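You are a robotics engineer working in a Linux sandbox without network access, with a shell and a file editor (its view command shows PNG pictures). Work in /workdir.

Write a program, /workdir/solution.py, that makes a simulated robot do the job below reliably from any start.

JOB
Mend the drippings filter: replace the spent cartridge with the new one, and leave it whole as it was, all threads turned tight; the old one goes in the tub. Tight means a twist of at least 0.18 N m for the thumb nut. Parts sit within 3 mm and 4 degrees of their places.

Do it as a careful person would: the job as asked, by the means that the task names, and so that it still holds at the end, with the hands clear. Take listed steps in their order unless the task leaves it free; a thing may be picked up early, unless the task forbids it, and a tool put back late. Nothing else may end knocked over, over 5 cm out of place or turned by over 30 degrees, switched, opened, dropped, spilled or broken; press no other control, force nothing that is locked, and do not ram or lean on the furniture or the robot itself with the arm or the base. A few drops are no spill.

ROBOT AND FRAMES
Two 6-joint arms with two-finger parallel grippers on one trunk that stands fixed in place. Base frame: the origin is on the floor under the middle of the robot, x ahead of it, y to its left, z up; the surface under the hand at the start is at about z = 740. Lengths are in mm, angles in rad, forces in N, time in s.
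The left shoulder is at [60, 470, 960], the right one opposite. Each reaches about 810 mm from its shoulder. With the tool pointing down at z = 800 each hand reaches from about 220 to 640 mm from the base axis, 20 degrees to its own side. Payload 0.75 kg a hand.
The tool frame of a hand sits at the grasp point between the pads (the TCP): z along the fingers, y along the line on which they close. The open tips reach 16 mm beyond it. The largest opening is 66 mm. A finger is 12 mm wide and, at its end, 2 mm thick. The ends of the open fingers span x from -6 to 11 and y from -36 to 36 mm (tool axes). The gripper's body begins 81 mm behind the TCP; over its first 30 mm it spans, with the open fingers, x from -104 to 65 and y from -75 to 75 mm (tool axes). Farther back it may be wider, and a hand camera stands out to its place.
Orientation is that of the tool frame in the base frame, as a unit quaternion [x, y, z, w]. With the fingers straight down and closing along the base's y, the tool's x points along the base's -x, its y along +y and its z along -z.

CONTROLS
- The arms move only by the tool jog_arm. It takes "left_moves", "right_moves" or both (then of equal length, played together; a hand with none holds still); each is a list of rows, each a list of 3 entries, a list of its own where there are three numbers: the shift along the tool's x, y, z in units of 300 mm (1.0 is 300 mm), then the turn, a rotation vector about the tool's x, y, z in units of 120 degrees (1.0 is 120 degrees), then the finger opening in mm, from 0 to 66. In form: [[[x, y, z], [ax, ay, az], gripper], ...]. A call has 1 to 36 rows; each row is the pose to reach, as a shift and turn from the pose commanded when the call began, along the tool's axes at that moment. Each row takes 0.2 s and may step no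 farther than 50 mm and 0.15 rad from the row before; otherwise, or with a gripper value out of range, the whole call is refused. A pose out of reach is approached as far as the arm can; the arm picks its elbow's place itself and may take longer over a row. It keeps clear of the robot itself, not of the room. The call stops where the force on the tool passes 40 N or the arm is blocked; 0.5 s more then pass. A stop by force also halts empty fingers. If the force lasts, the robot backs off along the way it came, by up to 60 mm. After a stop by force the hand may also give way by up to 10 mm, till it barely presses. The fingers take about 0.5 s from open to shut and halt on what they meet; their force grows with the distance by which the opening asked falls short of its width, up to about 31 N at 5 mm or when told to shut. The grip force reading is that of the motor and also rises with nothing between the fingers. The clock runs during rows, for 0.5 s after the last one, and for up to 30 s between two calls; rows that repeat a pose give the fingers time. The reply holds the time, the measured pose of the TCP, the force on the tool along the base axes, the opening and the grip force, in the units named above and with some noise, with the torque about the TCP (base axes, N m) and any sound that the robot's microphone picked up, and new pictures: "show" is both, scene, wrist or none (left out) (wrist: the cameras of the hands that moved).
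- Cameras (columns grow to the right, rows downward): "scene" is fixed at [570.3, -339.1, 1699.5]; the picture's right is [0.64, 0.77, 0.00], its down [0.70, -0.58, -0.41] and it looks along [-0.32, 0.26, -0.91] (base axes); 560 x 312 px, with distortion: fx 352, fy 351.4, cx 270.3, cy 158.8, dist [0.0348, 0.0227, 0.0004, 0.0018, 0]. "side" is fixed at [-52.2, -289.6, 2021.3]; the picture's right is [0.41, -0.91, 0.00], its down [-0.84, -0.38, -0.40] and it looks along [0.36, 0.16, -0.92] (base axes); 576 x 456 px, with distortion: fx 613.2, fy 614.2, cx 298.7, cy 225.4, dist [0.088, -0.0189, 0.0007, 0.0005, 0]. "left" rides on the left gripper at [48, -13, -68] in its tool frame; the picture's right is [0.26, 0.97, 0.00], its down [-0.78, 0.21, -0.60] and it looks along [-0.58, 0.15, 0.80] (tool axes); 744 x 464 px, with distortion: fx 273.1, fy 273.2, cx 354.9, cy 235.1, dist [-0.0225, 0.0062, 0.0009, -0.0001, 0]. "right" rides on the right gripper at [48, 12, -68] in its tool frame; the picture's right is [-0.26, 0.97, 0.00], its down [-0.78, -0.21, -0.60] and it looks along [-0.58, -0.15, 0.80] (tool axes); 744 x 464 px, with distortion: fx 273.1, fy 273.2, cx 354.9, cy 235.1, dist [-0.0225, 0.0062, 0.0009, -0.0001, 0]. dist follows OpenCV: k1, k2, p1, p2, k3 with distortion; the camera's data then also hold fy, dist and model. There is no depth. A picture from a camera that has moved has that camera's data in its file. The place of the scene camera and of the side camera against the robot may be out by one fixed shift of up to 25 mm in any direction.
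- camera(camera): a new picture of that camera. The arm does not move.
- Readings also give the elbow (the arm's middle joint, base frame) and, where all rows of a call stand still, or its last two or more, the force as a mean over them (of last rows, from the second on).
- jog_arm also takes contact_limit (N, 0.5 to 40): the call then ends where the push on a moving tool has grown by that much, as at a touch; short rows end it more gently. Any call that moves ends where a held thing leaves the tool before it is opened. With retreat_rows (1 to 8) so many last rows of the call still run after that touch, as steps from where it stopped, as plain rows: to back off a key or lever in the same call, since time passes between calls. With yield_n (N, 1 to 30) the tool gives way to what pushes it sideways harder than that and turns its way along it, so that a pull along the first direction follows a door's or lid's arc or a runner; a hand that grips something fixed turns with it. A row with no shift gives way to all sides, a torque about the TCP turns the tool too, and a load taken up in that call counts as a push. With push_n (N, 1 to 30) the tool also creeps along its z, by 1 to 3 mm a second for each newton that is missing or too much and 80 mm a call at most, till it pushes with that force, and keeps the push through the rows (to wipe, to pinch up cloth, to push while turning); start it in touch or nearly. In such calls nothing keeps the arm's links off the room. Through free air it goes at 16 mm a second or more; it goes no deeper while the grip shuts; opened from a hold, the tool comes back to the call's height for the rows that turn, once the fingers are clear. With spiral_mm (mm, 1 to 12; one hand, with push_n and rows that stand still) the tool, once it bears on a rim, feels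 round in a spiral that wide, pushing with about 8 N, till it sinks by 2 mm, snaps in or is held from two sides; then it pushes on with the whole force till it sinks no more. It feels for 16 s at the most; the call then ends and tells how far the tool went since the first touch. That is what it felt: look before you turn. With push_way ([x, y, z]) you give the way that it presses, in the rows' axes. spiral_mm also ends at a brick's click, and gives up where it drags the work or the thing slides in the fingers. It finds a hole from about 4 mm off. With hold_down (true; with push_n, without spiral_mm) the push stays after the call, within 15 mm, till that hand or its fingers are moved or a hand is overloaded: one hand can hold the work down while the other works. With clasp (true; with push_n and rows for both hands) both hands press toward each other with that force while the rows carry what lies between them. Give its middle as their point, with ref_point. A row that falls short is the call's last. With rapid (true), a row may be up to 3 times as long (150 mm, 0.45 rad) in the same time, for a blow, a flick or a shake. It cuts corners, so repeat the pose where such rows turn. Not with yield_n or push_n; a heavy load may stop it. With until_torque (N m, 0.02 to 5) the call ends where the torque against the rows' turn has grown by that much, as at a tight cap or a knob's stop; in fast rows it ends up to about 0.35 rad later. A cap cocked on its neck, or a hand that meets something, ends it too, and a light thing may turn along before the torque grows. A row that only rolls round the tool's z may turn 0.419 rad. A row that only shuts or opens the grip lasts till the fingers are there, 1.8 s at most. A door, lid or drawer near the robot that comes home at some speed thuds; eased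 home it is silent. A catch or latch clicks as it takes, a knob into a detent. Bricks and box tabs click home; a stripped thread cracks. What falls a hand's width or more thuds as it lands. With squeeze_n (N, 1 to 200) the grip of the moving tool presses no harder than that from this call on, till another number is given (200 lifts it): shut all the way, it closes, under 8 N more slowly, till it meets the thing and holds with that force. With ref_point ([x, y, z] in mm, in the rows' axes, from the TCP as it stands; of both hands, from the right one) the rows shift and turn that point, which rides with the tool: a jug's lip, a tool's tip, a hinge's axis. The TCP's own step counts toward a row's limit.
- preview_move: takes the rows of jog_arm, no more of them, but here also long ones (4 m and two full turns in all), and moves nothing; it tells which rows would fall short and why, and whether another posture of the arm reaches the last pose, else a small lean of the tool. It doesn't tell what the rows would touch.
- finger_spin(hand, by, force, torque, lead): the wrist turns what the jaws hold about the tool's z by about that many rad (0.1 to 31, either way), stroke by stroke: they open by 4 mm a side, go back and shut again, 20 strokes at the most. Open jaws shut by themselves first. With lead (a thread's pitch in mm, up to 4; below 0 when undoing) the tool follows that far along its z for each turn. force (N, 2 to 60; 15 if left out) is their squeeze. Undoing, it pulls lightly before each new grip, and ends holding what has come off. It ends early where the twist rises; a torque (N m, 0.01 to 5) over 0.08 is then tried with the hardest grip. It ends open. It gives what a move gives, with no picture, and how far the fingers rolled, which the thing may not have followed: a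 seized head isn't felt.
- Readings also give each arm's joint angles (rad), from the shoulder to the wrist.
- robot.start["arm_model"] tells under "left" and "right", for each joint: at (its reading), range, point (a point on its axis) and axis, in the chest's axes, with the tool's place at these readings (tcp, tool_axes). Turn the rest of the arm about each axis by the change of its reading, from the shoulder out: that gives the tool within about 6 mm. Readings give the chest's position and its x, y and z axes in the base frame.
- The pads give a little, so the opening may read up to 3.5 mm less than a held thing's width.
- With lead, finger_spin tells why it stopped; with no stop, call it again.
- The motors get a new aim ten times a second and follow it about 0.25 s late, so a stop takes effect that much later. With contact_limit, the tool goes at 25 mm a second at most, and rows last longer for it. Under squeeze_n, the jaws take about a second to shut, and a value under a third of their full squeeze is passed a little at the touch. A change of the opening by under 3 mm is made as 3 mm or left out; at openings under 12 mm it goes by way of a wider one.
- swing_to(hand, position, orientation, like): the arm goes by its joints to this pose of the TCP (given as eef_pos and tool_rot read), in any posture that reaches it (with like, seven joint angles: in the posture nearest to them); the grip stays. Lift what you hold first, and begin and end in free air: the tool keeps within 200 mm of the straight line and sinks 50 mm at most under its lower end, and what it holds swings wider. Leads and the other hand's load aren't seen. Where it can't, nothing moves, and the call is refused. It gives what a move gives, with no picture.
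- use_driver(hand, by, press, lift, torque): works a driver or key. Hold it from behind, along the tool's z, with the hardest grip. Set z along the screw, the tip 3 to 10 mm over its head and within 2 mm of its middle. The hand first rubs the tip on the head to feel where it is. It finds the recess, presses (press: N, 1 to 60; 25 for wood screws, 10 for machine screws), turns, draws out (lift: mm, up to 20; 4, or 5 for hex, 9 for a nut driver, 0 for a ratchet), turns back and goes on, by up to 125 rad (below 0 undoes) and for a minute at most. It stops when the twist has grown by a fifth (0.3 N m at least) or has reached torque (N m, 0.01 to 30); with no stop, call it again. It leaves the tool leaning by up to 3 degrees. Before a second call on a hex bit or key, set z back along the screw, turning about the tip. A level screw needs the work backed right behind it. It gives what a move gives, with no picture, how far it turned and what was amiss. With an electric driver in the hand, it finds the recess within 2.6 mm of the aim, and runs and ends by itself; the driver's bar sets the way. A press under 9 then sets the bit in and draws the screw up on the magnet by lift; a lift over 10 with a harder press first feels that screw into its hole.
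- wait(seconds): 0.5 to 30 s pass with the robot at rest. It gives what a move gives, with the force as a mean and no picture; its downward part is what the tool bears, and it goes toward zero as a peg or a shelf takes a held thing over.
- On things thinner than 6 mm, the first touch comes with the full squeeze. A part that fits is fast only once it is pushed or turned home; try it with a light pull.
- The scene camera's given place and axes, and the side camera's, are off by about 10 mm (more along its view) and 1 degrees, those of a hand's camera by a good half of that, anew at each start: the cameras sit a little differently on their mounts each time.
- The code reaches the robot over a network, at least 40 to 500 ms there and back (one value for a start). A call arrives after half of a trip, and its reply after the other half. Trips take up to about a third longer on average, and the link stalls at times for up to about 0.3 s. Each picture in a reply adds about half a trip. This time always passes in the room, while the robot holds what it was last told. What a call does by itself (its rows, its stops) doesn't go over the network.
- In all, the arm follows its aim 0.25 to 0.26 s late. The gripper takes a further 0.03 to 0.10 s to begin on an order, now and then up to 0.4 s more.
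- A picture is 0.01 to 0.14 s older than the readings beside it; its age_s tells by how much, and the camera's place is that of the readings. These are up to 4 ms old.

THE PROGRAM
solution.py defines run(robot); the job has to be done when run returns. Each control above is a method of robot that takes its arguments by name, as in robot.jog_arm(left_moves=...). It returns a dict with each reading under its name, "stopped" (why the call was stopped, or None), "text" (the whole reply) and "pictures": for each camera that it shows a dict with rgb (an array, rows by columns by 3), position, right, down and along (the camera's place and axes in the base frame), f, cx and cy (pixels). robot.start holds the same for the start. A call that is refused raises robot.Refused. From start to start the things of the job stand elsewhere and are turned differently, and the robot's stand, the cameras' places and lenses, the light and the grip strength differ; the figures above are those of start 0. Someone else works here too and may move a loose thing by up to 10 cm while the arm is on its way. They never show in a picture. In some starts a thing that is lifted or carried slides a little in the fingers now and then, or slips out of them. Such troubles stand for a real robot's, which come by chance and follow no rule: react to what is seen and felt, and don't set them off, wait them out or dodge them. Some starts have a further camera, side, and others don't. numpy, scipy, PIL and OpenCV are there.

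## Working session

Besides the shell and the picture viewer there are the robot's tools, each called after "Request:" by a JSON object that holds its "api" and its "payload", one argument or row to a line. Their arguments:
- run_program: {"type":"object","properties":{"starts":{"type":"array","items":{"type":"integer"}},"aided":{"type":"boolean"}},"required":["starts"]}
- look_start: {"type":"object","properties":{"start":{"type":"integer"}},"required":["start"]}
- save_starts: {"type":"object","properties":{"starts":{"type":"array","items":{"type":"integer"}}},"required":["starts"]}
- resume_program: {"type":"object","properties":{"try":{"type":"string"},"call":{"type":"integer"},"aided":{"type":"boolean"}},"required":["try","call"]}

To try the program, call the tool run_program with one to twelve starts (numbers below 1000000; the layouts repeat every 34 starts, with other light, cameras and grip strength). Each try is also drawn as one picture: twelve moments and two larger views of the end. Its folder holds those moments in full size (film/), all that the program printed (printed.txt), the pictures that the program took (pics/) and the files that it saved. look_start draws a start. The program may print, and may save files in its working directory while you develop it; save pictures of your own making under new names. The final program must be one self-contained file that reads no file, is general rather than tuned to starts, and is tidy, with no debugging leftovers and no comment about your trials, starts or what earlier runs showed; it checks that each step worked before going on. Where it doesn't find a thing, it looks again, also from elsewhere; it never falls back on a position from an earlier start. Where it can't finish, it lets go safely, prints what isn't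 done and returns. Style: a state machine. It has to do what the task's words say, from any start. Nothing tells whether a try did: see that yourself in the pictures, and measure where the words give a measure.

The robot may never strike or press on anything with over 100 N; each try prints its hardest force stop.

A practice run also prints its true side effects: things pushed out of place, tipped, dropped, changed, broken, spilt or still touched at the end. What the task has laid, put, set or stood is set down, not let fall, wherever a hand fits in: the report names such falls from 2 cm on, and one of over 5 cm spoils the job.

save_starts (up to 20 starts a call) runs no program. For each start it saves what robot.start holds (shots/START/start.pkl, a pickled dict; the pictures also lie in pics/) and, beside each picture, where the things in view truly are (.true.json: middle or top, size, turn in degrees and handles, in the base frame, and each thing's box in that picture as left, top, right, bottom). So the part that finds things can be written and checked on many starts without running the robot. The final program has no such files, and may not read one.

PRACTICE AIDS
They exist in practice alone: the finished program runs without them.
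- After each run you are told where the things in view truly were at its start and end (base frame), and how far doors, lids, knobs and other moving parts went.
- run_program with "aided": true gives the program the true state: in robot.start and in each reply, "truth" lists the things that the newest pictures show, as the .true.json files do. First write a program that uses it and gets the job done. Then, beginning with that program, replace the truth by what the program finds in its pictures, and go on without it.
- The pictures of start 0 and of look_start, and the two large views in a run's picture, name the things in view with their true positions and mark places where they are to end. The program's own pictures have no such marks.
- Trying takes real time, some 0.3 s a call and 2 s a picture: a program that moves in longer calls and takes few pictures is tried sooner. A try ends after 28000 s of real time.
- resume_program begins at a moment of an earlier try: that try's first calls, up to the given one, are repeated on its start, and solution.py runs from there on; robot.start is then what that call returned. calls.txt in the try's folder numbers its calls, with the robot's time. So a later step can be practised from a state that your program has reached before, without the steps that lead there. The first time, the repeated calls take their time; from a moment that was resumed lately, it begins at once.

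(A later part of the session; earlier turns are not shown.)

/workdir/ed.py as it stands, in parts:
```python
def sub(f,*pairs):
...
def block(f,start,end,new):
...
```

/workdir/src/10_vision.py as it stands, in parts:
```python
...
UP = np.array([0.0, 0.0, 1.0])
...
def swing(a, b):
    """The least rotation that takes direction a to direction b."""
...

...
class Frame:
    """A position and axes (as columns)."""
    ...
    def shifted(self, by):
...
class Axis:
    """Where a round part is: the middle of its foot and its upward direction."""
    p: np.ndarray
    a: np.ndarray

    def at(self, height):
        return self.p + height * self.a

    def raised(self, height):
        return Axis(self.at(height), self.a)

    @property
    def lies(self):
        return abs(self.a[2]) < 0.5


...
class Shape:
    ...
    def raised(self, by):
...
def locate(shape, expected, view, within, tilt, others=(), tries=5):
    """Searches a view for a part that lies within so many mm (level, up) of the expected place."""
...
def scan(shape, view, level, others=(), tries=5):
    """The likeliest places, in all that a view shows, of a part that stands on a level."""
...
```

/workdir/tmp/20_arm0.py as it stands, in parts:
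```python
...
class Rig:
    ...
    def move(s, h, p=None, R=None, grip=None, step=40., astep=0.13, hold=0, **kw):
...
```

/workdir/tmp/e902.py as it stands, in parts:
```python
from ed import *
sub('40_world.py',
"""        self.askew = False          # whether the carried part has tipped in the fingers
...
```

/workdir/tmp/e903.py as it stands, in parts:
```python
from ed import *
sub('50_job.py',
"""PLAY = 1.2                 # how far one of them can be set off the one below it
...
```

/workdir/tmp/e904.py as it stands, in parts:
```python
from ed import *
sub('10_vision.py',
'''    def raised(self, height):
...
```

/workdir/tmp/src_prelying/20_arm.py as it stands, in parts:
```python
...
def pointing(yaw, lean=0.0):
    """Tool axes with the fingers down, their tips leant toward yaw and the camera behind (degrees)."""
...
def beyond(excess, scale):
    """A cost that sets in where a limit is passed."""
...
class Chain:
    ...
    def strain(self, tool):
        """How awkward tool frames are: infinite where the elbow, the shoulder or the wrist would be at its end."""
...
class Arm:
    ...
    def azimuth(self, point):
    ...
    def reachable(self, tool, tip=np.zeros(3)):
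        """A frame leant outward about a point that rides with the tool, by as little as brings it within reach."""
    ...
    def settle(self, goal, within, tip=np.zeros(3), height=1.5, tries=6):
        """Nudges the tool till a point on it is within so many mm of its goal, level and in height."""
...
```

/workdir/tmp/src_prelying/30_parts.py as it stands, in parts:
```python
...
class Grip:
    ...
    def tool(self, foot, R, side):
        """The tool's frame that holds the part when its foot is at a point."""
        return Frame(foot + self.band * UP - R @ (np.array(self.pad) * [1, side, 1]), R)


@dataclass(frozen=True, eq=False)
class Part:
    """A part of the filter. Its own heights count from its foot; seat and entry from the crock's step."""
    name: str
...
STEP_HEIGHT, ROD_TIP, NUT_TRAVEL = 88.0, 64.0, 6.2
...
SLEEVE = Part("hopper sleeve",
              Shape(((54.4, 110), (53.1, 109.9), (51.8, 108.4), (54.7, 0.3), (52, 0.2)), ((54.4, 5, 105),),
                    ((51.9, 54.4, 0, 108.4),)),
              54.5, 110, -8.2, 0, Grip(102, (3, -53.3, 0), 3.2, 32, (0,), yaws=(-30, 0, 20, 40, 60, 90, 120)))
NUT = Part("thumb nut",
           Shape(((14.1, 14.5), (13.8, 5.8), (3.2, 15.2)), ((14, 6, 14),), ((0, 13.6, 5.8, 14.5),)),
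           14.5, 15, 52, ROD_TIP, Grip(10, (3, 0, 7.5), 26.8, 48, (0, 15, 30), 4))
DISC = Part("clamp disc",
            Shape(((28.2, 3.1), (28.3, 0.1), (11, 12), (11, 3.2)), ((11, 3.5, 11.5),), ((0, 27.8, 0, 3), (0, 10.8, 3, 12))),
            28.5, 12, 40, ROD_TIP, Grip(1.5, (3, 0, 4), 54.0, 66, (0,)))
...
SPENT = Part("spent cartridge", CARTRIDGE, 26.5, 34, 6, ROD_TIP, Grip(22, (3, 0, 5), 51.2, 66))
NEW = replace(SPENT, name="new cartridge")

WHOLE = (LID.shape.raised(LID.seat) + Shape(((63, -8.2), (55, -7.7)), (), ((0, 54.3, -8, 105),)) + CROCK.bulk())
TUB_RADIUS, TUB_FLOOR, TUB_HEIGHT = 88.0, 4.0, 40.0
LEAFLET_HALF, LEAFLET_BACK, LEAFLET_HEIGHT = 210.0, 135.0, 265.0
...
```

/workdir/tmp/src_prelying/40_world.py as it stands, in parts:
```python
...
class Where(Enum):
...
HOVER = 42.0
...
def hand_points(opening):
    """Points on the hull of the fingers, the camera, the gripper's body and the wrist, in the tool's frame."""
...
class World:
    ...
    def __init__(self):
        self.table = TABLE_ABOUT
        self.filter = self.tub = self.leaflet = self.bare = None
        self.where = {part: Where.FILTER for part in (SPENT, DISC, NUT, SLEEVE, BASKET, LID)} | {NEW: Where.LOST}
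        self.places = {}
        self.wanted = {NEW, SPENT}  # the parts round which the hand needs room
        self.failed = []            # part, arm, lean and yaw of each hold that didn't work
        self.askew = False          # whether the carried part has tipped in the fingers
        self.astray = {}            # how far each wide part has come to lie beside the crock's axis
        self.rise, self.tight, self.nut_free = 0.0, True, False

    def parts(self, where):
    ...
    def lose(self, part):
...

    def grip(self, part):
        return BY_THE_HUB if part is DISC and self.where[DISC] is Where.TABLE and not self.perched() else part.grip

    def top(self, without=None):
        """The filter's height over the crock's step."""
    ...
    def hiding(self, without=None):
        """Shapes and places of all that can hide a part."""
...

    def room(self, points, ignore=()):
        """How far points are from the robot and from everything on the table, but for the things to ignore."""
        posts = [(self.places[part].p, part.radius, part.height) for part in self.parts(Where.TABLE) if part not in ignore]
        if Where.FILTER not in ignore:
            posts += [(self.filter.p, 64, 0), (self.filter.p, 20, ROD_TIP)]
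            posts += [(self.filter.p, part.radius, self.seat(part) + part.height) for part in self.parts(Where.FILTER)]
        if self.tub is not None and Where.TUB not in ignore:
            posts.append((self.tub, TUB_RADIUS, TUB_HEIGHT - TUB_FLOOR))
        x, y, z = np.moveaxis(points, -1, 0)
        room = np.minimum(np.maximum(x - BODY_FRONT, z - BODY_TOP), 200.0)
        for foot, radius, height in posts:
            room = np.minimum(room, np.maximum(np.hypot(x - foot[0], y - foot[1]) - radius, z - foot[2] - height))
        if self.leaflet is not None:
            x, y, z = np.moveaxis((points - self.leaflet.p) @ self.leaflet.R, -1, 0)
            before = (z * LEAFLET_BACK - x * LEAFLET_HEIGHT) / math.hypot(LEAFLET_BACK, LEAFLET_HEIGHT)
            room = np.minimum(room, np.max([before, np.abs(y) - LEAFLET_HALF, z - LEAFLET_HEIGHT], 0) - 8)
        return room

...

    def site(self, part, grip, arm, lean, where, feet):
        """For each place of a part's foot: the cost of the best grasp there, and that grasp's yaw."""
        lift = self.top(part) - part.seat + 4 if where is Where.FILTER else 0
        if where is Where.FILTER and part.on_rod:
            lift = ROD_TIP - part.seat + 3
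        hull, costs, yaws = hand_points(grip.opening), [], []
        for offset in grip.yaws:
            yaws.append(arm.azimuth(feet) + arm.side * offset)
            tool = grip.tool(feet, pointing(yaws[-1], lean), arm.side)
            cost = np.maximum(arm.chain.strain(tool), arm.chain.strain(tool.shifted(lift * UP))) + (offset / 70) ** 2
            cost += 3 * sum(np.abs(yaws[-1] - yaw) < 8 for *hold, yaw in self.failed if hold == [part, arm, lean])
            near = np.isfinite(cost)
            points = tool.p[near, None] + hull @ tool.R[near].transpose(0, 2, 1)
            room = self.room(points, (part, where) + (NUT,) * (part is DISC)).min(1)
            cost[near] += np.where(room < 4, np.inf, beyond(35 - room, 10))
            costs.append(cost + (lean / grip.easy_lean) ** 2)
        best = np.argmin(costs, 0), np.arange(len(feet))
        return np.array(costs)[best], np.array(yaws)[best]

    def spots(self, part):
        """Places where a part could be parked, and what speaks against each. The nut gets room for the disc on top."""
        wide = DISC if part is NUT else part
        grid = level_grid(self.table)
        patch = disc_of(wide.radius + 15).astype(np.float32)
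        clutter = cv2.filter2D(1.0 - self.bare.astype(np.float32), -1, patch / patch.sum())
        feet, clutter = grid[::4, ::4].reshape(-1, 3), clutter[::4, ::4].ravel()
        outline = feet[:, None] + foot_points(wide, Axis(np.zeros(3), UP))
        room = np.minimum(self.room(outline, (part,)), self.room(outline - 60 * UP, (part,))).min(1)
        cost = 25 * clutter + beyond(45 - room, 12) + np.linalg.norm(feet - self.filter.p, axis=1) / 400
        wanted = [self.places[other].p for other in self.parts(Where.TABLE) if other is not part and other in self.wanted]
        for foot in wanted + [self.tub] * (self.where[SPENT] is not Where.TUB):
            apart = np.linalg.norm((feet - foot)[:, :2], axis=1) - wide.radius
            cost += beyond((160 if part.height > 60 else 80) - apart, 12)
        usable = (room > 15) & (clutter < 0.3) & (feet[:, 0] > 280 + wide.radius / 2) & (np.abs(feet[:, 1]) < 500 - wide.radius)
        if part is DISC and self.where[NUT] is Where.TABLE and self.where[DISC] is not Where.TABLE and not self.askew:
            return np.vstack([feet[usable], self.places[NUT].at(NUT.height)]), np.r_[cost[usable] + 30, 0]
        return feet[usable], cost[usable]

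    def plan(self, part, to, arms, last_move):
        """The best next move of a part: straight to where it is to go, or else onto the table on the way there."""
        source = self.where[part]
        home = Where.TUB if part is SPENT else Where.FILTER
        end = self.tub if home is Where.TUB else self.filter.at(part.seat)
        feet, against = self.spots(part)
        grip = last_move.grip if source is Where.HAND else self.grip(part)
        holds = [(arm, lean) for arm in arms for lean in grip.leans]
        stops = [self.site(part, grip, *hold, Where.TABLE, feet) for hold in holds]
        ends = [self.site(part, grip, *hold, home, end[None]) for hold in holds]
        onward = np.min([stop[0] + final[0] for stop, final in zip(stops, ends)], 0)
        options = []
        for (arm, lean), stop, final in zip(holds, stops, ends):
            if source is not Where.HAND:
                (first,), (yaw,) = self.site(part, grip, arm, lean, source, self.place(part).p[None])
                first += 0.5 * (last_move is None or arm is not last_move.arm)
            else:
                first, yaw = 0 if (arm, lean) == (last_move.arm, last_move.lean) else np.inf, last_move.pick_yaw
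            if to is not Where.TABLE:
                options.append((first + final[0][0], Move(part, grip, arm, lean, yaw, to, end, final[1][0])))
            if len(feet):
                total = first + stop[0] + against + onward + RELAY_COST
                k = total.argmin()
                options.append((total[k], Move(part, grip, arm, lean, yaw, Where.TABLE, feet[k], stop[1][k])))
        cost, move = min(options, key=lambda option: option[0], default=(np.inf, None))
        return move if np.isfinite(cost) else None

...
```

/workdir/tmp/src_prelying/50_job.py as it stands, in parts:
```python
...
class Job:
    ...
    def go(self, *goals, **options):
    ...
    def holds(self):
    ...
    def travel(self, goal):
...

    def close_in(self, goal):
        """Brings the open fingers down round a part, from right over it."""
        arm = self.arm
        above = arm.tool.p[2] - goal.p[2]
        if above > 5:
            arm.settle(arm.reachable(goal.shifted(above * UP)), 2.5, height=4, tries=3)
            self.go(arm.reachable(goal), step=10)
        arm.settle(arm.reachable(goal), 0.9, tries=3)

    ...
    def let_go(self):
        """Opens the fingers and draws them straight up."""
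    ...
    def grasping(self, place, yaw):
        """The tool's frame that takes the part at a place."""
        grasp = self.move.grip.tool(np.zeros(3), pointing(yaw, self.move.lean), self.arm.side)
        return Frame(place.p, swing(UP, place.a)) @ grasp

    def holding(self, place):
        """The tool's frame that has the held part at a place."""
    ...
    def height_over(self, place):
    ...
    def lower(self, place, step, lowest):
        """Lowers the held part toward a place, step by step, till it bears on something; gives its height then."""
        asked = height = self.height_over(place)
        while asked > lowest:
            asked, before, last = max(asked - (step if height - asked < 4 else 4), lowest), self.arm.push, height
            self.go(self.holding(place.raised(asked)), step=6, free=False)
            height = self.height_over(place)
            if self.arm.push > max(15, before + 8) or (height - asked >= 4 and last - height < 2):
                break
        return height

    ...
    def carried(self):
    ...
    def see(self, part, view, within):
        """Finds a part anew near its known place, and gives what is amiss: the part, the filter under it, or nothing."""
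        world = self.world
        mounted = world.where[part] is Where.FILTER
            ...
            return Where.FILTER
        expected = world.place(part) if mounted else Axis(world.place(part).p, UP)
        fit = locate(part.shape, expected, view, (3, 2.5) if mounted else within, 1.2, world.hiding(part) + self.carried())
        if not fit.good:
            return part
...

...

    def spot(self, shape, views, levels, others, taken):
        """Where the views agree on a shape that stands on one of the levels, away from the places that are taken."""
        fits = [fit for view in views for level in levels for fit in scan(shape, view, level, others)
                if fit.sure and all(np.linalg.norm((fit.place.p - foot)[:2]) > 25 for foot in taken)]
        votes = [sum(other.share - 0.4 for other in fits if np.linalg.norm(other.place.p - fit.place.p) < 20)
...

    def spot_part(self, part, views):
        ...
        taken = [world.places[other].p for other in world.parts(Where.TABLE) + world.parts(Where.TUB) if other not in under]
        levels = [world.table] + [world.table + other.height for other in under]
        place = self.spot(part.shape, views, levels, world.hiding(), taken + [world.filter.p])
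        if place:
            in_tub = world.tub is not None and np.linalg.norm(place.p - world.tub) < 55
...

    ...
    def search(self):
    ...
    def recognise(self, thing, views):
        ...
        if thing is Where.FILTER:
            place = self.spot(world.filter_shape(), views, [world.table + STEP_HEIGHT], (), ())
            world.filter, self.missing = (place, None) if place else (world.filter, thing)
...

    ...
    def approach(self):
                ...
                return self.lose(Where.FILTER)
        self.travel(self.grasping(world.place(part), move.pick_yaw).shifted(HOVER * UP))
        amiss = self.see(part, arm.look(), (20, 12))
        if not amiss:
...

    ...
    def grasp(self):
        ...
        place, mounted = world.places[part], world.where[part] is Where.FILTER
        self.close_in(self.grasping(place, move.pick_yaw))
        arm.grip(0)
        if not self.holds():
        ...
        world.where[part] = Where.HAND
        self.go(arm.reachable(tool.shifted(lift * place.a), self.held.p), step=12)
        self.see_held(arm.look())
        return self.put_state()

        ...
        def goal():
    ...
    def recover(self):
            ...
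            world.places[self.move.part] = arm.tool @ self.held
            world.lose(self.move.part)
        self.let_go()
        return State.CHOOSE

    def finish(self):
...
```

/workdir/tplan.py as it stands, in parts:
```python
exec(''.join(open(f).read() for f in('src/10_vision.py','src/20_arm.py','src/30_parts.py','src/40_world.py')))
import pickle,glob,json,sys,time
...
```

```bash
cd /workdir && cat > tmp/e905.py <<'E'
from ed import *
sub('30_parts.py',
'''        return Frame(foot + self.band * UP - R @ (np.array(self.pad) * [1, side, 1]), R)
''',
'''        return Frame(foot + self.band * UP - R @ (np.array(self.pad) * [1, side, 1]), R)

    def taking(self, place, yaw, lean, side):
        """The tool's frame that takes the part at a place; yaw and lean are as they would be with the part upright."""
        return Frame(place.p, swing(UP, place.a)) @ self.tool(np.zeros(3), pointing(yaw, lean), side)
''',
'''NEW = replace(SPENT, name="new cartridge")
''',
'''NEW = replace(SPENT, name="new cartridge")
RIGHTING = {part: replace(part.grip, band=band, leans=(lean,), easy_lean=lean)  # for what has fallen on its side
            for part, band, lean in ((SLEEVE, 106, 40), (SPENT, 19, 50), (NEW, 19, 50))}
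''')
sub('40_world.py',
'''        self.askew = False ''',
'''        self.dropped = set()
        self.askew = False ''',
'''    def grip(self, part):
''',
'''    def lies(self, part):
        return self.where[part] is Where.TABLE and self.places[part].lies

    def grip(self, part):
        if self.lies(part):
            return RIGHTING[part]
''',
'''        posts = [(self.places[part].p, part.radius, part.height) for part in self.parts(Where.TABLE) if part not in ignore]
''',
'''        posts = [self.post(part) for part in self.parts(Where.TABLE) if part not in ignore]
''',
'''    def room(self, points, ignore=()):
''',
'''    def post(self, part):
        """Foot, radius and height of an upright cylinder round a part on the table."""
        place = self.places[part]
        if place.lies:
            return place.at(part.height / 2) - part.radius * UP, math.hypot(part.radius, part.height / 2), 2 * part.radius
        return place.p, part.radius, part.height

    def room(self, points, ignore=()):
''')
block('40_world.py','    def site(self','    def spots(self','''    def awkward(self, part, grip, arm, lean, where, tool, yaws, lift=0):
        """What speaks against tool frames: the arm's strain there and higher up, a lack of room, and earlier failures."""
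        cost = np.maximum(arm.chain.strain(tool), arm.chain.strain(tool.shifted(lift * UP))) + (lean / grip.easy_lean) ** 2
        cost += 3 * sum(np.abs(yaws - yaw) < 8 for *hold, yaw in self.failed if hold == [part, arm, lean])
        near = np.isfinite(cost)
        points = tool.p[near, None] + hand_points(grip.opening) @ tool.R[near].transpose(0, 2, 1)
        room = self.room(points, (part, where) + (NUT,) * (part is DISC)).min(1)
        cost[near] += np.where(room < 4, np.inf, beyond(35 - room, 10))
        return cost

    def site(self, part, grip, arm, lean, where, feet):
        """For each place of a part's foot: the cost of the best grasp there, and that grasp's yaw."""
        lift = self.top(part) - part.seat + 4 if where is Where.FILTER else 0
        if where is Where.FILTER and part.on_rod:
            lift = ROD_TIP - part.seat + 3
        yaws = arm.azimuth(feet) + arm.side * np.array(grip.yaws)[:, None]
        tools = [grip.tool(feet, pointing(yaw, lean), arm.side) for yaw in yaws]
        costs = np.array([self.awkward(part, grip, arm, lean, where, tool, yaw, lift) + (offset / 70) ** 2
                          for tool, yaw, offset in zip(tools, yaws, grip.yaws)])
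        best = costs.argmin(0), np.arange(len(feet))
        return costs[best], yaws[best]

    def pick(self, part, grip, arm, lean):
        """The cost and yaw of the best grasp of a part where it is; one that lies is taken by its farther end."""
        place = self.place(part)
        if not self.lies(part):
            return [value[0] for value in self.site(part, grip, arm, lean, self.where[part], place.p[None])]
        options = []
        for end in (place, place.reversed(part.height)):
            yaw = math.degrees(math.atan2(end.a[1], end.a[0]))
            offset = (yaw - arm.azimuth(end.p) + 180) % 360 - 180
            tools = [grip.taking(end.raised(by), yaw, lean, arm.side) for by in (0, HOVER)]
            tools = Frame(np.array([tool.p for tool in tools]), np.array([tool.R for tool in tools]))
            cost = self.awkward(part, grip, arm, lean, Where.TABLE, tools, np.full(2, yaw)).max()
            options.append((cost + (offset / 70) ** 2 if abs(offset) < 125 else np.inf, yaw))
        return min(options)

''')
sub('40_world.py',
'''        holds = [(arm, lean) for arm in arms for lean in grip.leans]
        stops = [self.site(part, grip, *hold, Where.TABLE, feet) for hold in holds]
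        ends = [self.site(part, grip, *hold, home, end[None]) for hold in holds]
        onward = np.min([stop[0] + final[0] for stop, final in zip(stops, ends)], 0)
        options = []
        for (arm, lean), stop, final in zip(holds, stops, ends):
            if source is not Where.HAND:
                (first,), (yaw,) = self.site(part, grip, arm, lean, source, self.place(part).p[None])
''',
'''        holds = {(each, arm, lean): (self.site(part, each, arm, lean, Where.TABLE, feet),
                                     self.site(part, each, arm, lean, home, end[None]))
                 for each in {grip, part.grip} for arm in arms for lean in each.leans}
        onward = np.min([stop[0] + final[0] for (each, *_), (stop, final) in holds.items() if each == part.grip], 0)
        options = []
        for arm, lean in itertools.product(arms, grip.leans):
            stop, final = holds[grip, arm, lean]
            if source is not Where.HAND:
                first, yaw = self.pick(part, grip, arm, lean)
''',
'''            if to is not Where.TABLE:
''','''            if to is not Where.TABLE and grip not in RIGHTING.values():
''')
sub('10_vision.py',
'''    @property
    def lies(self):
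''','''    def reversed(self, length):
        return Axis(self.at(length), -self.a)

    @property
    def lies(self):
''')
sub('50_job.py',
'''    def close_in(self, goal):
        """Brings the open fingers down round a part, from right over it."""
        arm = self.arm
        above = arm.tool.p[2] - goal.p[2]
        if above > 5:
            arm.settle(arm.reachable(goal.shifted(above * UP)), 2.5, height=4, tries=3)
''','''    def close_in(self, goal, axis=UP):
        """Brings the open fingers in round a part, along its axis."""
        arm = self.arm
        above = (arm.tool.p - goal.p) @ axis
        if above > 5:
            arm.settle(arm.reachable(goal.shifted(above * axis)), 2.5, height=4, tries=3)
''',
'''        """The tool's frame that takes the part at a place."""
        grasp = self.move.grip.tool(np.zeros(3), pointing(yaw, self.move.lean), self.arm.side)
        return Frame(place.p, swing(UP, place.a)) @ grasp
''','''        return self.move.grip.taking(place, yaw, self.move.lean, self.arm.side)
''',
'''            asked, before, last = max(asked - (step if height - asked < 4 else 4), lowest), self.arm.push, height
            self.go(self.holding(place.raised(asked)), step=6, free=False)
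            height = self.height_over(place)
            if self.arm.push > max(15, before + 8) or (height - asked >= 4 and last - height < 2):
''','''            asked, last = max(asked - (step if height - asked < 4 else 4), lowest), height
            self.go(self.holding(place.raised(asked)), step=6, free=False)
            height = self.height_over(place)
            pushes.append(self.arm.push)
            if pushes[-1] > max(15, min(pushes[-3:]) + 8) or (height - asked >= 4 and last - height < 2):
''',
'''        asked = height = self.height_over(place)
''','''        asked = height = self.height_over(place)
        pushes = [self.arm.push]
''',
'''        expected = world.place(part) if mounted else Axis(world.place(part).p, UP)
        fit = locate(part.shape, expected, view, (3, 2.5) if mounted else within, 1.2, world.hiding(part) + self.carried())
''','''        expected = world.place(part) if mounted or world.lies(part) else Axis(world.place(part).p, UP)
        fit = locate(part.shape, expected, view, (3, 2.5) if mounted else within, 1.2, world.hiding(part) + self.carried())
''',
'''    def spot(self, shape, views, levels, others, taken):
        """Where the views agree on a shape that stands on one of the levels, away from the places that are taken."""
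        fits = [fit for view in views for level in levels for fit in scan(shape, view, level, others)
''','''    def spot(self, shape, views, scans, others, taken):
        """Where the views agree on a shape, away from the places that are taken; each scan comes with its level."""
        fits = [fit for view in views for search, level in scans for fit in search(shape, view, level, others)
''',
'''        levels = [world.table] + [world.table + other.height for other in under]
        place = self.spot(part.shape, views, levels, world.hiding(), taken + [world.filter.p])
''','''        scans = [(scan, world.table)] + [(scan, world.table + other.height) for other in under]
        scans += [(scan_lying, world.table)] * (part in world.dropped and part in RIGHTING)
        place = self.spot(part.shape, views, scans, world.hiding(), taken + [world.filter.p])
''',
'''views, [world.table + STEP_HEIGHT], (), ())''','''views, [(scan, world.table + STEP_HEIGHT)], (), ())''',
'''        self.travel(self.grasping(world.place(part), move.pick_yaw).shifted(HOVER * UP))
''','''        if world.lies(part) and world.places[part].a @ pointing(move.pick_yaw)[:, 0] > 0:
            world.places[part] = world.places[part].reversed(part.height)
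        self.travel(self.grasping(world.place(part).raised(HOVER), move.pick_yaw))
''',
'''        self.close_in(self.grasping(place, move.pick_yaw))
''','''        self.close_in(self.grasping(place, move.pick_yaw), place.a)
''',
'''        self.go(arm.reachable(tool.shifted(lift * place.a), self.held.p), step=12)
''','''        self.go(arm.reachable(tool.shifted(lift * (place.a if mounted else UP)), self.held.p), step=12)
''',
'''            world.lose(self.move.part)
        self.let_go()
''','''            world.lose(self.move.part)
            world.dropped.add(self.move.part)
        self.let_go()
''')
E
PYTHONPATH=. python3 tmp/e905.py && ./rs.sh 043_start123 467 RECOVER
```

```text
['RECOVER']
```

Request:
{"api": "resume_program", "payload": {
  "try": "043_start123",
  "call": 467,
  "aided": true
}}

```text
start 123: the program ran to its end; ended at 962 s after 110 calls; force stops 0; side effects: none; picture: runs/044_start123/film.png
truly, at the start (base frame, mm): drippings crock middle [446.0, 56.0, 816.0], turned -54.0 degrees; new cartridge middle [518.0, -92.0, 757.0], turned -120.0 degrees; hopper sleeve middle [446.0, 56.0, 875.0], turned -54.0 degrees; strainer basket middle [446.0, 56.0, 918.0], turned -54.0 degrees; filter lid middle [446.0, 56.0, 945.0], turned -54.0 degrees; scrap top [651.0, -156.0, 744.0], turned 170.0 degrees
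truly, at the end (base frame, mm): drippings crock middle [445.0, 57.0, 816.0], turned -55.0 degrees; new cartridge middle [446.0, 57.0, 851.0], turned -76.0 degrees; hopper sleeve middle [446.0, 57.0, 875.0], turned 55.0 degrees; strainer basket middle [445.0, 57.0, 918.0], turned -56.0 degrees; filter lid middle [445.0, 56.0, 945.0], turned -54.0 degrees; spent cartridge middle [647.0, -164.0, 761.0], turned -79.0 degrees; scrap top [652.0, -158.0, 744.0], turned 171.0 degrees; kit label middle [447.0, 650.0, 815.0], turned -90.0 degrees
truly, parts that move: green box right inner wall turns from 90 (shut) to 0 (open) degrees: 0 at the start, 0 to 0 on the way, 0 at the end
The new cartridge is in, the filter is whole and tight, and the spent one is in the tub.
```

```bash
cd /workdir && cat mk.sh && wc -l src/*.py && ls runs | tail -20
```

```text
#!/bin/bash
cd /workdir; cat src/[1-5]*.py > solution.py; [ "$1" = final ] || cat src/90_dev.py >> solution.py; python3 -m py_compile solution.py && wc -l solution.py
  476 src/10_vision.py
  403 src/20_arm.py
  178 src/30_parts.py
  253 src/40_world.py
  632 src/50_job.py
   86 src/90_dev.py
 2028 total
040_start108
040_start109
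040_start110
040_start111
040_start112
041_start102
042_start102
043_start113
043_start114
043_start115
043_start116
043_start117
043_start118
043_start119
043_start120
043_start121
043_start122
043_start123
043_start124
044_start123
```

```bash
cd /workdir && cat src/10_vision.py
```

```text
import itertools
import math
from dataclasses import dataclass, replace
from enum import Enum, auto

import cv2
import numpy as np
from scipy.optimize import least_squares
from scipy.spatial.transform import Rotation

UP = np.array([0.0, 0.0, 1.0])


# ------------------------------------------------------------------ geometry

def unit(v):
    v = np.asarray(v, float)
    return v / np.linalg.norm(v, axis=-1, keepdims=True)


def turn(vector):
    """Rotation matrix of a rotation vector."""
    return Rotation.from_rotvec(vector).as_matrix()


def turn_of(matrix):
    """Rotation vector of a rotation matrix."""
    return Rotation.from_matrix(matrix).as_rotvec()


def swing(a, b):
    """The least rotation that takes direction a to direction b."""
    axis = np.cross(a, b)
    size = np.linalg.norm(axis)
    return turn(axis / size * math.atan2(size, np.dot(a, b))) if size > 1e-9 else np.eye(3)


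def degrees_between(a, b):
    return math.degrees(math.atan2(np.linalg.norm(np.cross(a, b)), np.dot(a, b)))


def across(axis):
    """Two unit vectors square to an axis and to each other."""
    u = unit(np.cross(axis, [1.0, 0, 0] if abs(axis[0]) < 0.8 else [0, 1.0, 0]))
    return u, np.cross(axis, u)


@dataclass
class Frame:
    """A position and axes (as columns)."""
    p: np.ndarray
    R: np.ndarray

    def __matmul__(self, other):
        if isinstance(other, Axis):
            return Axis(self.p + self.R @ other.p, self.R @ other.a)
        return Frame(self.p + self.R @ other.p, self.R @ other.R)

    def inverse(self):
        return Frame(-self.R.T @ self.p, self.R.T)

    def shifted(self, by):
        return Frame(self.p + np.asarray(by, float), self.R)


@dataclass
class Axis:
    """Where a round part is: the middle of its foot and its upward direction."""
    p: np.ndarray
    a: np.ndarray

    def at(self, height):
        return self.p + height * self.a

    def raised(self, height):
        return Axis(self.at(height), self.a)

    def reversed(self, length):
        return Axis(self.at(length), -self.a)

    @property
    def lies(self):
        return abs(self.a[2]) < 0.5


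def ring(place, radius, count):
    u, v = across(place.a)
    angle = np.linspace(0, 2 * np.pi, count, endpoint=False)[:, None]
    return place.p + radius * (np.cos(angle) * u + np.sin(angle) * v)


# ------------------------------------------------------------------ pictures

class View:
    """A picture with its lens, taken from a given frame (columns: right, down, along)."""

    def __init__(self, picture, frame=None):
        self.rgb = np.ascontiguousarray(picture["rgb"])
        self.height, self.width = self.rgb.shape[:2]
        self.focal = np.array([picture["f"], picture.get("fy", picture["f"])], float)
        self.centre = np.array([picture["cx"], picture["cy"]], float)
        self.dist = np.array(picture.get("dist", np.zeros(5)), float)
        if frame is None:
            axes = np.array([picture["right"], picture["down"], picture["along"]], float).T
            frame = Frame(np.array(picture["position"], float), turn(turn_of(axes)))
        self.frame = frame
        self.hidden = np.zeros((self.height, self.width), np.uint8)
        light = np.percentile(self.rgb, 80)
        self.tone = np.sqrt(cv2.GaussianBlur(self.rgb.astype(np.float32), (0, 0), 0.7) / light + 0.04)
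        self.tone = self.tone.astype(np.float32)
        self._slopes = {}

    def project(self, points):
        q = (np.asarray(points, float) - self.frame.p) @ self.frame.R
        depth = np.maximum(q[..., 2], 1.0)
        x, y = np.clip(q[..., 0] / depth, -3, 3), np.clip(q[..., 1] / depth, -3, 3)
        k1, k2, p1, p2, k3 = self.dist
        s = x * x + y * y
        gain = 1 + s * (k1 + s * (k2 + s * k3))
        return np.stack([x * gain + 2 * p1 * x * y + p2 * (s + 2 * x * x),
                         y * gain + 2 * p2 * x * y + p1 * (s + 2 * y * y)], -1) * self.focal + self.centre

    def rays(self, pixels):
        lens = np.array([[self.focal[0], 0, self.centre[0]], [0, self.focal[1], self.centre[1]], [0, 0, 1]])
        flat = cv2.undistortPoints(np.asarray(pixels, float).reshape(-1, 1, 2), lens, self.dist).reshape(-1, 2)
        return unit(np.c_[flat, np.ones(len(flat))] @ self.frame.R.T)

    def on_level(self, pixels, z):
        rays = self.rays(pixels)
        return self.frame.p + rays * ((z - self.frame.p[2]) / np.minimum(rays[:, 2:], -1e-3))

    def shows(self, pixels, margin=3):
        u, v = np.round(pixels[..., 0]).astype(int), np.round(pixels[..., 1]).astype(int)
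        inside = (u >= margin) & (u < self.width - margin) & (v >= margin) & (v < self.height - margin)
        return inside & (self.hidden[np.clip(v, 0, self.height - 1), np.clip(u, 0, self.width - 1)] == 0)

    def faces(self, points, farthest=650):
        """Which points lie before the camera, near enough to be made out."""
        way = points - self.frame.p
        distance = np.linalg.norm(way, axis=-1)
        return (way @ self.frame.R[:, 2] > 0.5 * distance) & (distance < farthest)

    def covers(self, points, farthest=650, others=()):
        """Which points the picture shows; others are shapes and places of what may hide them."""
        seen = self.faces(points, farthest) & self.shows(self.project(points))
        for shape, place in others:
            seen &= ~shape.covers(place, points.reshape(-1, 3), self.frame.p, 2.0).reshape(seen.shape)
        return seen

    def tint(self, neutral=50):
        """How much bluer (above 0) or yellower (below 0) each pixel is than a percentile of the bright ones."""
        rgb = cv2.GaussianBlur(self.rgb.astype(np.float32), (0, 0), 1.5) + 6
        blue, bright = np.log(rgb[..., 2] / rgb[..., 0]), rgb.sum(2)
        return blue - np.percentile(blue[bright >= np.median(bright)], neutral)

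    def hide(self, corners, grow=5):
        """Marks the outline of a convex body as not showing the scene."""
        outline = cv2.convexHull(np.round(self.project(corners)).astype(np.int32))
        cv2.fillConvexPoly(self.hidden, outline, 1)
        cv2.polylines(self.hidden, [outline], True, 1, grow)

    @staticmethod
    def sample(image, pixels):
        flat = pixels.reshape(-1, 2).astype(np.float32)
        count = len(flat)
        flat = np.resize(flat, ((count // 1000 + 1) * 1000, 2)).reshape(-1, 1000, 2)
        found = cv2.remap(image, flat, None, cv2.INTER_LINEAR, borderMode=cv2.BORDER_REPLICATE)
        return found.reshape((-1,) + image.shape[2:])[:count].reshape(pixels.shape[:-1] + image.shape[2:])

    def slopes(self, blur):
        """Structure tensor of the colour slopes: xx, xy, yy."""
        if blur not in self._slopes:
            gx = cv2.Sobel(self.tone, cv2.CV_32F, 1, 0, scale=0.125)
            gy = cv2.Sobel(self.tone, cv2.CV_32F, 0, 1, scale=0.125)
            tensor = np.dstack([(gx * gx).mean(2), (gx * gy).mean(2), (gy * gy).mean(2)])
            size = tensor[..., 0] + tensor[..., 2]
            tensor = tensor / (size + EDGE_SLOPE ** 2)[..., None]
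            tensor[self.hidden > 0] = 0
            self._slopes[blur] = cv2.GaussianBlur(tensor, (0, 0), blur) if blur else tensor
        return self._slopes[blur]

    def edge_score(self, pixels, normals, blur):
        """How much of an edge square to each normal lies at each pixel, from -1 to 1."""
        t = self.sample(self.slopes(blur), pixels)
        nx, ny = normals[..., 0], normals[..., 1]
        return (t[..., 0] - t[..., 2]) * (nx * nx - ny * ny) + 4 * t[..., 1] * nx * ny

    def find_edges(self, pixels, normals, reach, brighter=False):
        """Offset and slope of the likeliest edge along each normal."""
        steps = np.arange(-reach - 1, reach + 1.01, 0.5)
        profile = self.sample(self.tone, pixels[:, None] + normals[:, None] * steps[:, None])
        change = profile[:, 2:] - profile[:, :-2]
        slope = change.mean(2) if brighter else np.sqrt((change ** 2).mean(2))
        low, mid, high = slope[:, :-2], slope[:, 1:-1], slope[:, 2:]
        steps = steps[2:-2]
        merit = (mid >= low) * (mid > high) * np.sqrt(np.maximum(mid, 0)) * np.exp(-0.5 * (steps / reach * 1.3) ** 2)
        best = (np.arange(len(pixels)), merit.argmax(1))
        shift = 0.25 * (low[best] - high[best]) / np.minimum(low[best] - 2 * mid[best] + high[best], -1e-6)
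        return steps[best[1]] + np.clip(shift, -0.5, 0.5), mid[best] * (merit[best] > 0)

    def normals(self, points, tangents):
        pixels = self.project(points)
        along = unit(self.project(points + 0.1 * tangents) - pixels + 1e-9)
        return pixels, np.stack([-along[..., 1], along[..., 0]], -1)


EDGE_SLOPE = 0.015

# ------------------------------------------------- the fingers in a hand's camera

TIP = 15.8  # how far the fingertips reach beyond the TCP

# Straight outline edges of the finger on the tool's +y side (y counts from its pad).
FINGER_EDGES = (((14.31, 13.9, -12), (9.08, 2.69, 14), 20),
                ((7.5, 0, 15.62), (1.0, -0.1, 15.41), 10),
                ((-2.22, 0.25, 12), (-13.89, 3.5, -20), 20),
                ((-13.89, 3.5, -20), (-22.99, 6.01, -45), 12))
FINGER_BODIES = (np.array([(9, 0, TIP), (-1, 0, TIP), (9, 2.2, TIP), (20, 5.5, -40), (20, 25, -40),
                           (-26, 6, -55), (-26, 25, -55)], float),
                 np.array([(x, y, z) for y in (5.5, 25) for x, z in
                           ((20, -40), (26, -44), (30, -51), (29, -58), (23, -64), (22, -70), (-26, -55))], float))


def finger_points(points, gap, side):
    return (points + [0, gap / 2, 0]) * [1, side, 1]


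def finger_outline(gap):
    """Points of both fingers' outlines with tangents that leave the finger on one side."""
    points, tangents = [], []
    for side in (-1, 1):
        for start, end, count in FINGER_EDGES:
            points.append(finger_points(np.linspace(start, end, count), gap, side))
            tangents.append(np.tile(unit(np.subtract(end, start)) * [side, 1, side], (count, 1)))
    return np.vstack(points), np.vstack(tangents)


def find_mount(nominal, shots):
    """The camera's true frame on its gripper, from pictures of the fingers at known openings."""
    views = [(View(picture, nominal), finger_outline(gap)) for picture, gap in shots]

    def mount(v):
        return Frame(nominal.p + v[:3], turn(np.radians(v[3:])) @ nominal.R)

    view, (points, tangents) = views[0]
    grey = cv2.GaussianBlur(view.tone.mean(2), (0, 0), 2)
    grid = np.mgrid[-15:15.1:1.5, -15:15.1:1.5, -15:15.1:1.5].reshape(3, -1).T
    pixels, normals = view.normals(points[::2] - grid[:, None], tangents[::2])
    contrast = view.sample(grey, pixels + 3 * normals) - view.sample(grey, pixels - 3 * normals)
    v = np.r_[grid[np.clip(contrast, 0, 0.25).sum(1).argmax()], 0, 0, 0]
    for reach in (8, 5, 3, 2, 2):
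        found = []
        for view, (points, tangents) in views:
            view.frame = mount(v)
            pixels, normals = view.normals(points, tangents)
            offset, slope = view.find_edges(pixels, normals, reach, brighter=True)
            good = (slope > 0.02) & view.shows(pixels)
            found.append((view, points[good], (pixels + normals * offset[:, None])[good], normals[good]))

        def misses(v):
            out = []
            for view, points, edges, normals in found:
                view.frame = mount(v)
                out.append(((view.project(points) - edges) * normals).sum(1) / 0.4)
            return np.concatenate(out + [v / [6, 6, 6, 0.5, 0.5, 0.5]])

        v = least_squares(misses, v, loss="cauchy", f_scale=reach / 2).x
    return mount(v), np.sum(np.abs(misses(v)[:-6]) < 2) / sum(len(outline[0]) for _, outline in views)


# ------------------------------------------------------------------ round parts

@dataclass(frozen=True)
class Shape:
    """A turned part. Edges: (radius, height); walls: (radius, foot, top); solids: (bore, radius, foot, top)."""
    edges: tuple
    walls: tuple = ()
    solids: tuple = ()

    def raised(self, by):
        return Shape(tuple((r, z + by) for r, z in self.edges),
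                     tuple((r, a + by, b + by) for r, a, b in self.walls),
                     tuple((i, r, a + by, b + by) for i, r, a, b in self.solids))

    def bulk(self):
        """The shape as something that only hides what lies behind it."""
        return Shape((), (), self.solids)

    def __add__(self, other):
        return Shape(self.edges + other.edges, self.walls + other.walls, self.solids + other.solids)

    def covers(self, place, points, eye, grow=0.0):
        """Which points this shape hides from an eye."""
        start, way = points - place.p, eye - points
        z0, dz = start @ place.a, way @ place.a
        dz = np.where(np.abs(dz) < 1e-6, 1e-6, dz)
        flat0, flat = start - z0[:, None] * place.a, way - dz[:, None] * place.a
        nearest = -(flat0 * flat).sum(1) / ((flat * flat).sum(1) + 1e-9)
        covered = np.zeros(len(points), bool)
        for bore, radius, foot, top in self.solids:
            ends = np.array([(foot - grow - z0) / dz, (top + grow - z0) / dz])
            first, last = np.maximum(ends.min(0), 0), np.minimum(ends.max(0), 1)
            r_first, r_last, r_least = (np.linalg.norm(flat0 + t[:, None] * flat, axis=1)
                                        for t in (first, last, np.clip(nearest, first, last)))
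            covered |= (first < last) & (r_least < radius + grow) & (np.maximum(r_first, r_last) > bore - grow)
        return covered

    def outline(self, place, view, others=(), spacing=4.0):
        """Points and tangents of the edges that a view shows."""
        u, v = across(place.a)
        to_eye = view.frame.p - place.p
        step = spacing * np.linalg.norm(view.frame.p - place.at(self.edges[0][1])) / view.focal[0]
        points, tangents = [], []
        for radius, z in self.edges:
            angle = np.linspace(0, 2 * np.pi, int(np.clip(2 * np.pi * radius / step, 20, 160)), endpoint=False)
            cos, sin = np.cos(angle)[:, None], np.sin(angle)[:, None]
            points.append(place.at(z) + radius * (cos * u + sin * v))
            tangents.append(cos * v - sin * u)
        flat = to_eye - (to_eye @ place.a) * place.a
        distance = np.linalg.norm(flat)
        for radius, foot, top in self.walls:
            if distance > 1.1 * radius:
                cos = radius / distance
                slant = distance / np.linalg.norm(to_eye - foot * place.a)
                heights = np.linspace(foot, top, int(np.clip((top - foot) * slant / step, 2, 40)) + 2)[1:-1]
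                for side in (-1, 1):
                    out = cos * unit(flat) + side * math.sqrt(1 - cos * cos) * np.cross(place.a, unit(flat))
                    points.append(place.p + radius * out + heights[:, None] * place.a)
                    tangents.append(np.tile(place.a, (len(heights), 1)))
        points, tangents = np.vstack(points), np.vstack(tangents)
        seen = ~self.covers(place, points, view.frame.p, -0.3) & ((points - view.frame.p) @ view.frame.R[:, 2] > 15)
        for shape, other in others:
            seen &= ~shape.covers(other, points, view.frame.p, 1.0)
        return points[seen], tangents[seen]


@dataclass
class Fit:
    place: Axis
    share: float
    count: int

    @property
    def good(self):
        """Enough for a thing that is expected there."""
        return self.share > 0.33 and self.count >= 25

    @property
    def sure(self):
        """Enough for a thing that might be anywhere."""
        return self.share > 0.45 and self.count >= 25


def refine(shape, place, views, expected, loose, tilt, others=(), reaches=(5, 3, 2, 1.5)):
    """Pulls a part's place onto the edges. It is expected within loose mm and tilt degrees of a place."""
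    pivot = shape.edges[0][1]
    firm = np.r_[np.ones(3) / loose, np.ones(2) / math.radians(tilt)]
    for reach in reaches:
        u, v = across(place.a)
        middle = place.at(pivot)
        rows, misses, weights, count = [], [], [], 0
        for view in views:
            points, tangents = shape.outline(place, view, others)
            pixels, normals = view.normals(points, tangents)
            seen = view.shows(pixels)
            if seen.sum() < 4:
                continue
            points, pixels, normals = points[seen], pixels[seen], normals[seen]
            offset, slope = view.find_edges(pixels, normals, reach)
            moves = list(np.eye(3)) + [np.cross(u, points - middle), np.cross(v, points - middle)]
            rows.append(np.array([((view.project(points + 1e-3 * m) - pixels) * normals).sum(1) * 1e3 for m in moves]).T)
            misses.append(offset)
            aligned = view.edge_score(pixels + normals * offset[:, None], normals, 0.8) > 0.08
            weights.append(slope ** 2 / (slope ** 2 + EDGE_SLOPE ** 2) * aligned)
            count += len(points)
        if count < 8:
            return Fit(place, 0.0, 0)
        rows, misses, weights = np.vstack(rows), np.concatenate(misses), np.concatenate(weights)
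        lean = np.cross(place.a, expected.a)
        pull = np.r_[expected.at(pivot) - middle, lean @ u, lean @ v]
        step = np.zeros(5)
        for scale in (reach, reach / 2, reach / 3, reach / 3):
            trust = weights / (1 + ((misses - rows @ step) / scale) ** 2) ** 2
            normal = rows.T @ (rows * trust[:, None]) + np.diag(firm ** 2)
            step = np.linalg.solve(normal, rows.T @ (trust * misses) + firm ** 2 * pull)
        axis = turn(step[3] * u + step[4] * v) @ place.a
        place = Axis(middle + step[:3] - pivot * axis, axis)
    agreeing = weights / (1 + ((misses - rows @ step) / 0.8) ** 4)
    return Fit(place, float(agreeing.mean()), count)


def locate(shape, expected, view, within, tilt, others=(), tries=5):
    """Searches a view for a part that lies within so many mm (level, up) of the expected place."""
    within = np.broadcast_to(np.asarray(within, float), 2)
    pivot = expected.at(shape.edges[0][1])
    pixel = np.linalg.norm(pivot - view.frame.p) / view.focal[0]
    step = max(2.0 * pixel, within[0] / 16)
    level = np.arange(-math.floor(within[0] / step), math.floor(within[0] / step) + 1) * step
    lifts = np.linspace(-within[1], within[1], 2 * min(round(within[1] / step / 1.5), 5) + 1) * (within[1] > step)
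    u, v = across(expected.a)
    grid = np.array([a * u + b * v + c * expected.a for a in level for b in level for c in lifts
                     if math.hypot(a, b) <= within[0] + step / 2])
    points, tangents = shape.outline(expected, view, others)
    if len(points) < 8:
        return Fit(expected, 0.0, 0)
    pick = slice(None, None, max(1, len(points) // 140))
    _, normals = view.normals(points[pick], tangents[pick])
    pixels = view.project(points[pick] + grid[:, None])
    seen = view.shows(pixels)
    score = (view.edge_score(pixels, normals, round(0.6 * step / pixel, 1)) * seen).sum(1) / (seen.sum(1) + 0.3 * seen.shape[1])
    fits = []
    for _ in range(tries):
        best = score.argmax()
        if score[best] < 0:
            break
        guess = Axis(expected.p + grid[best], expected.a)
        fits.append(refine(shape, guess, [view], expected, np.r_[within[0], within[0], within[1]], tilt, others,
                           (max(5, 1.5 * step / pixel), 4, 3, 2, 1.5)))
        score[np.linalg.norm(grid - grid[best], axis=1) < 2.6 * step] = -1
    most = max([fit.count for fit in fits] + [1])
    return max(fits, key=lambda fit: fit.share * min(1, fit.count / most / 0.7), default=Fit(expected, 0.0, 0))


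def scan(shape, view, level, others=(), tries=5):
    """The likeliest places, in all that a view shows, of a part that stands on a level."""
    widest = max(shape.edges)[0]
    radius, height = max((edge for edge in shape.edges if edge[0] > 0.85 * widest), key=lambda edge: edge[1])
    grid = level_grid(level + height).reshape(-1, 3)
    grid = grid[view.faces(grid)]
    if not len(grid):
        return []
    angle = np.linspace(0, 2 * np.pi, 24, endpoint=False)
    out = np.c_[np.cos(angle), np.sin(angle), 0 * angle]
    pixels, normals = view.normals(grid[:, None] + radius * out, np.cross(UP, out))
    blur = round(max(1.5, 1.8 * view.focal[0] / (view.frame.p[2] - level - height + 60)), 1)
    score = (view.edge_score(pixels, normals, blur) * view.shows(pixels)).mean(1)
    fits = []
    for _ in range(tries):
        guess = Axis(grid[score.argmax()] - height * UP, UP)
        fits.append(locate(shape, guess, view, (7, 4), 1.5, others, tries=2))
        score[np.linalg.norm(grid - guess.at(height), axis=1) < 15] = -1
    return fits


def scan_lying(shape, view, level, others=(), tries=5):
    """The same for a cylinder that lies on its side, by its flanks and the near halves of its ends."""
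    radius, length = np.max(shape.edges, 0)
    grid = level_grid(level + radius)[::2, ::2].reshape(-1, 3)
    grid = grid[view.faces(grid), None]
    if not len(grid):
        return []
    axes = turn(np.outer(np.radians(np.arange(0, 180, 10)), UP))[:, :, 0]
    angle = np.linspace(0.4, np.pi - 0.4, 6)[:, None]
    blur, score = round(max(1.5, 3 * view.focal[0] / (view.frame.p[2] - level)), 1), []
    for a in axes:
        side = unit(np.cross(a, view.frame.p - grid))
        flank = radius * side + np.cos(angle) * a * length / 2
        end = radius * (np.cos(angle) * side + np.sin(angle) * np.cross(side, a))
        points = grid + np.hstack([flank, -flank, end + a * length / 2, end - a * length / 2])
        pixels, normals = view.normals(points, np.hstack([np.broadcast_to(a, end.shape)] * 2 + [np.cross(a, end)] * 2))
        score.append((view.edge_score(pixels, normals, blur) * view.shows(pixels)).mean(1))
    fits, score = [], np.array(score)
    for _ in range(tries):
        k, cell = np.unravel_index(score.argmax(), score.shape)
        fits.append(locate(shape, Axis(grid[cell, 0], axes[k]).raised(-length / 2), view, 7, 5, others, tries=2))
        score[:, np.linalg.norm(grid[:, 0] - grid[cell], axis=1) < 15] = -1
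    return fits


def level_grid(z):
    """Points over the whole working area at a height, CELL mm apart."""
    x, y = np.mgrid[120:720:CELL, -600:600:CELL]
    return np.dstack([x, y, np.full(x.shape, z)])


CELL = 4.0
```

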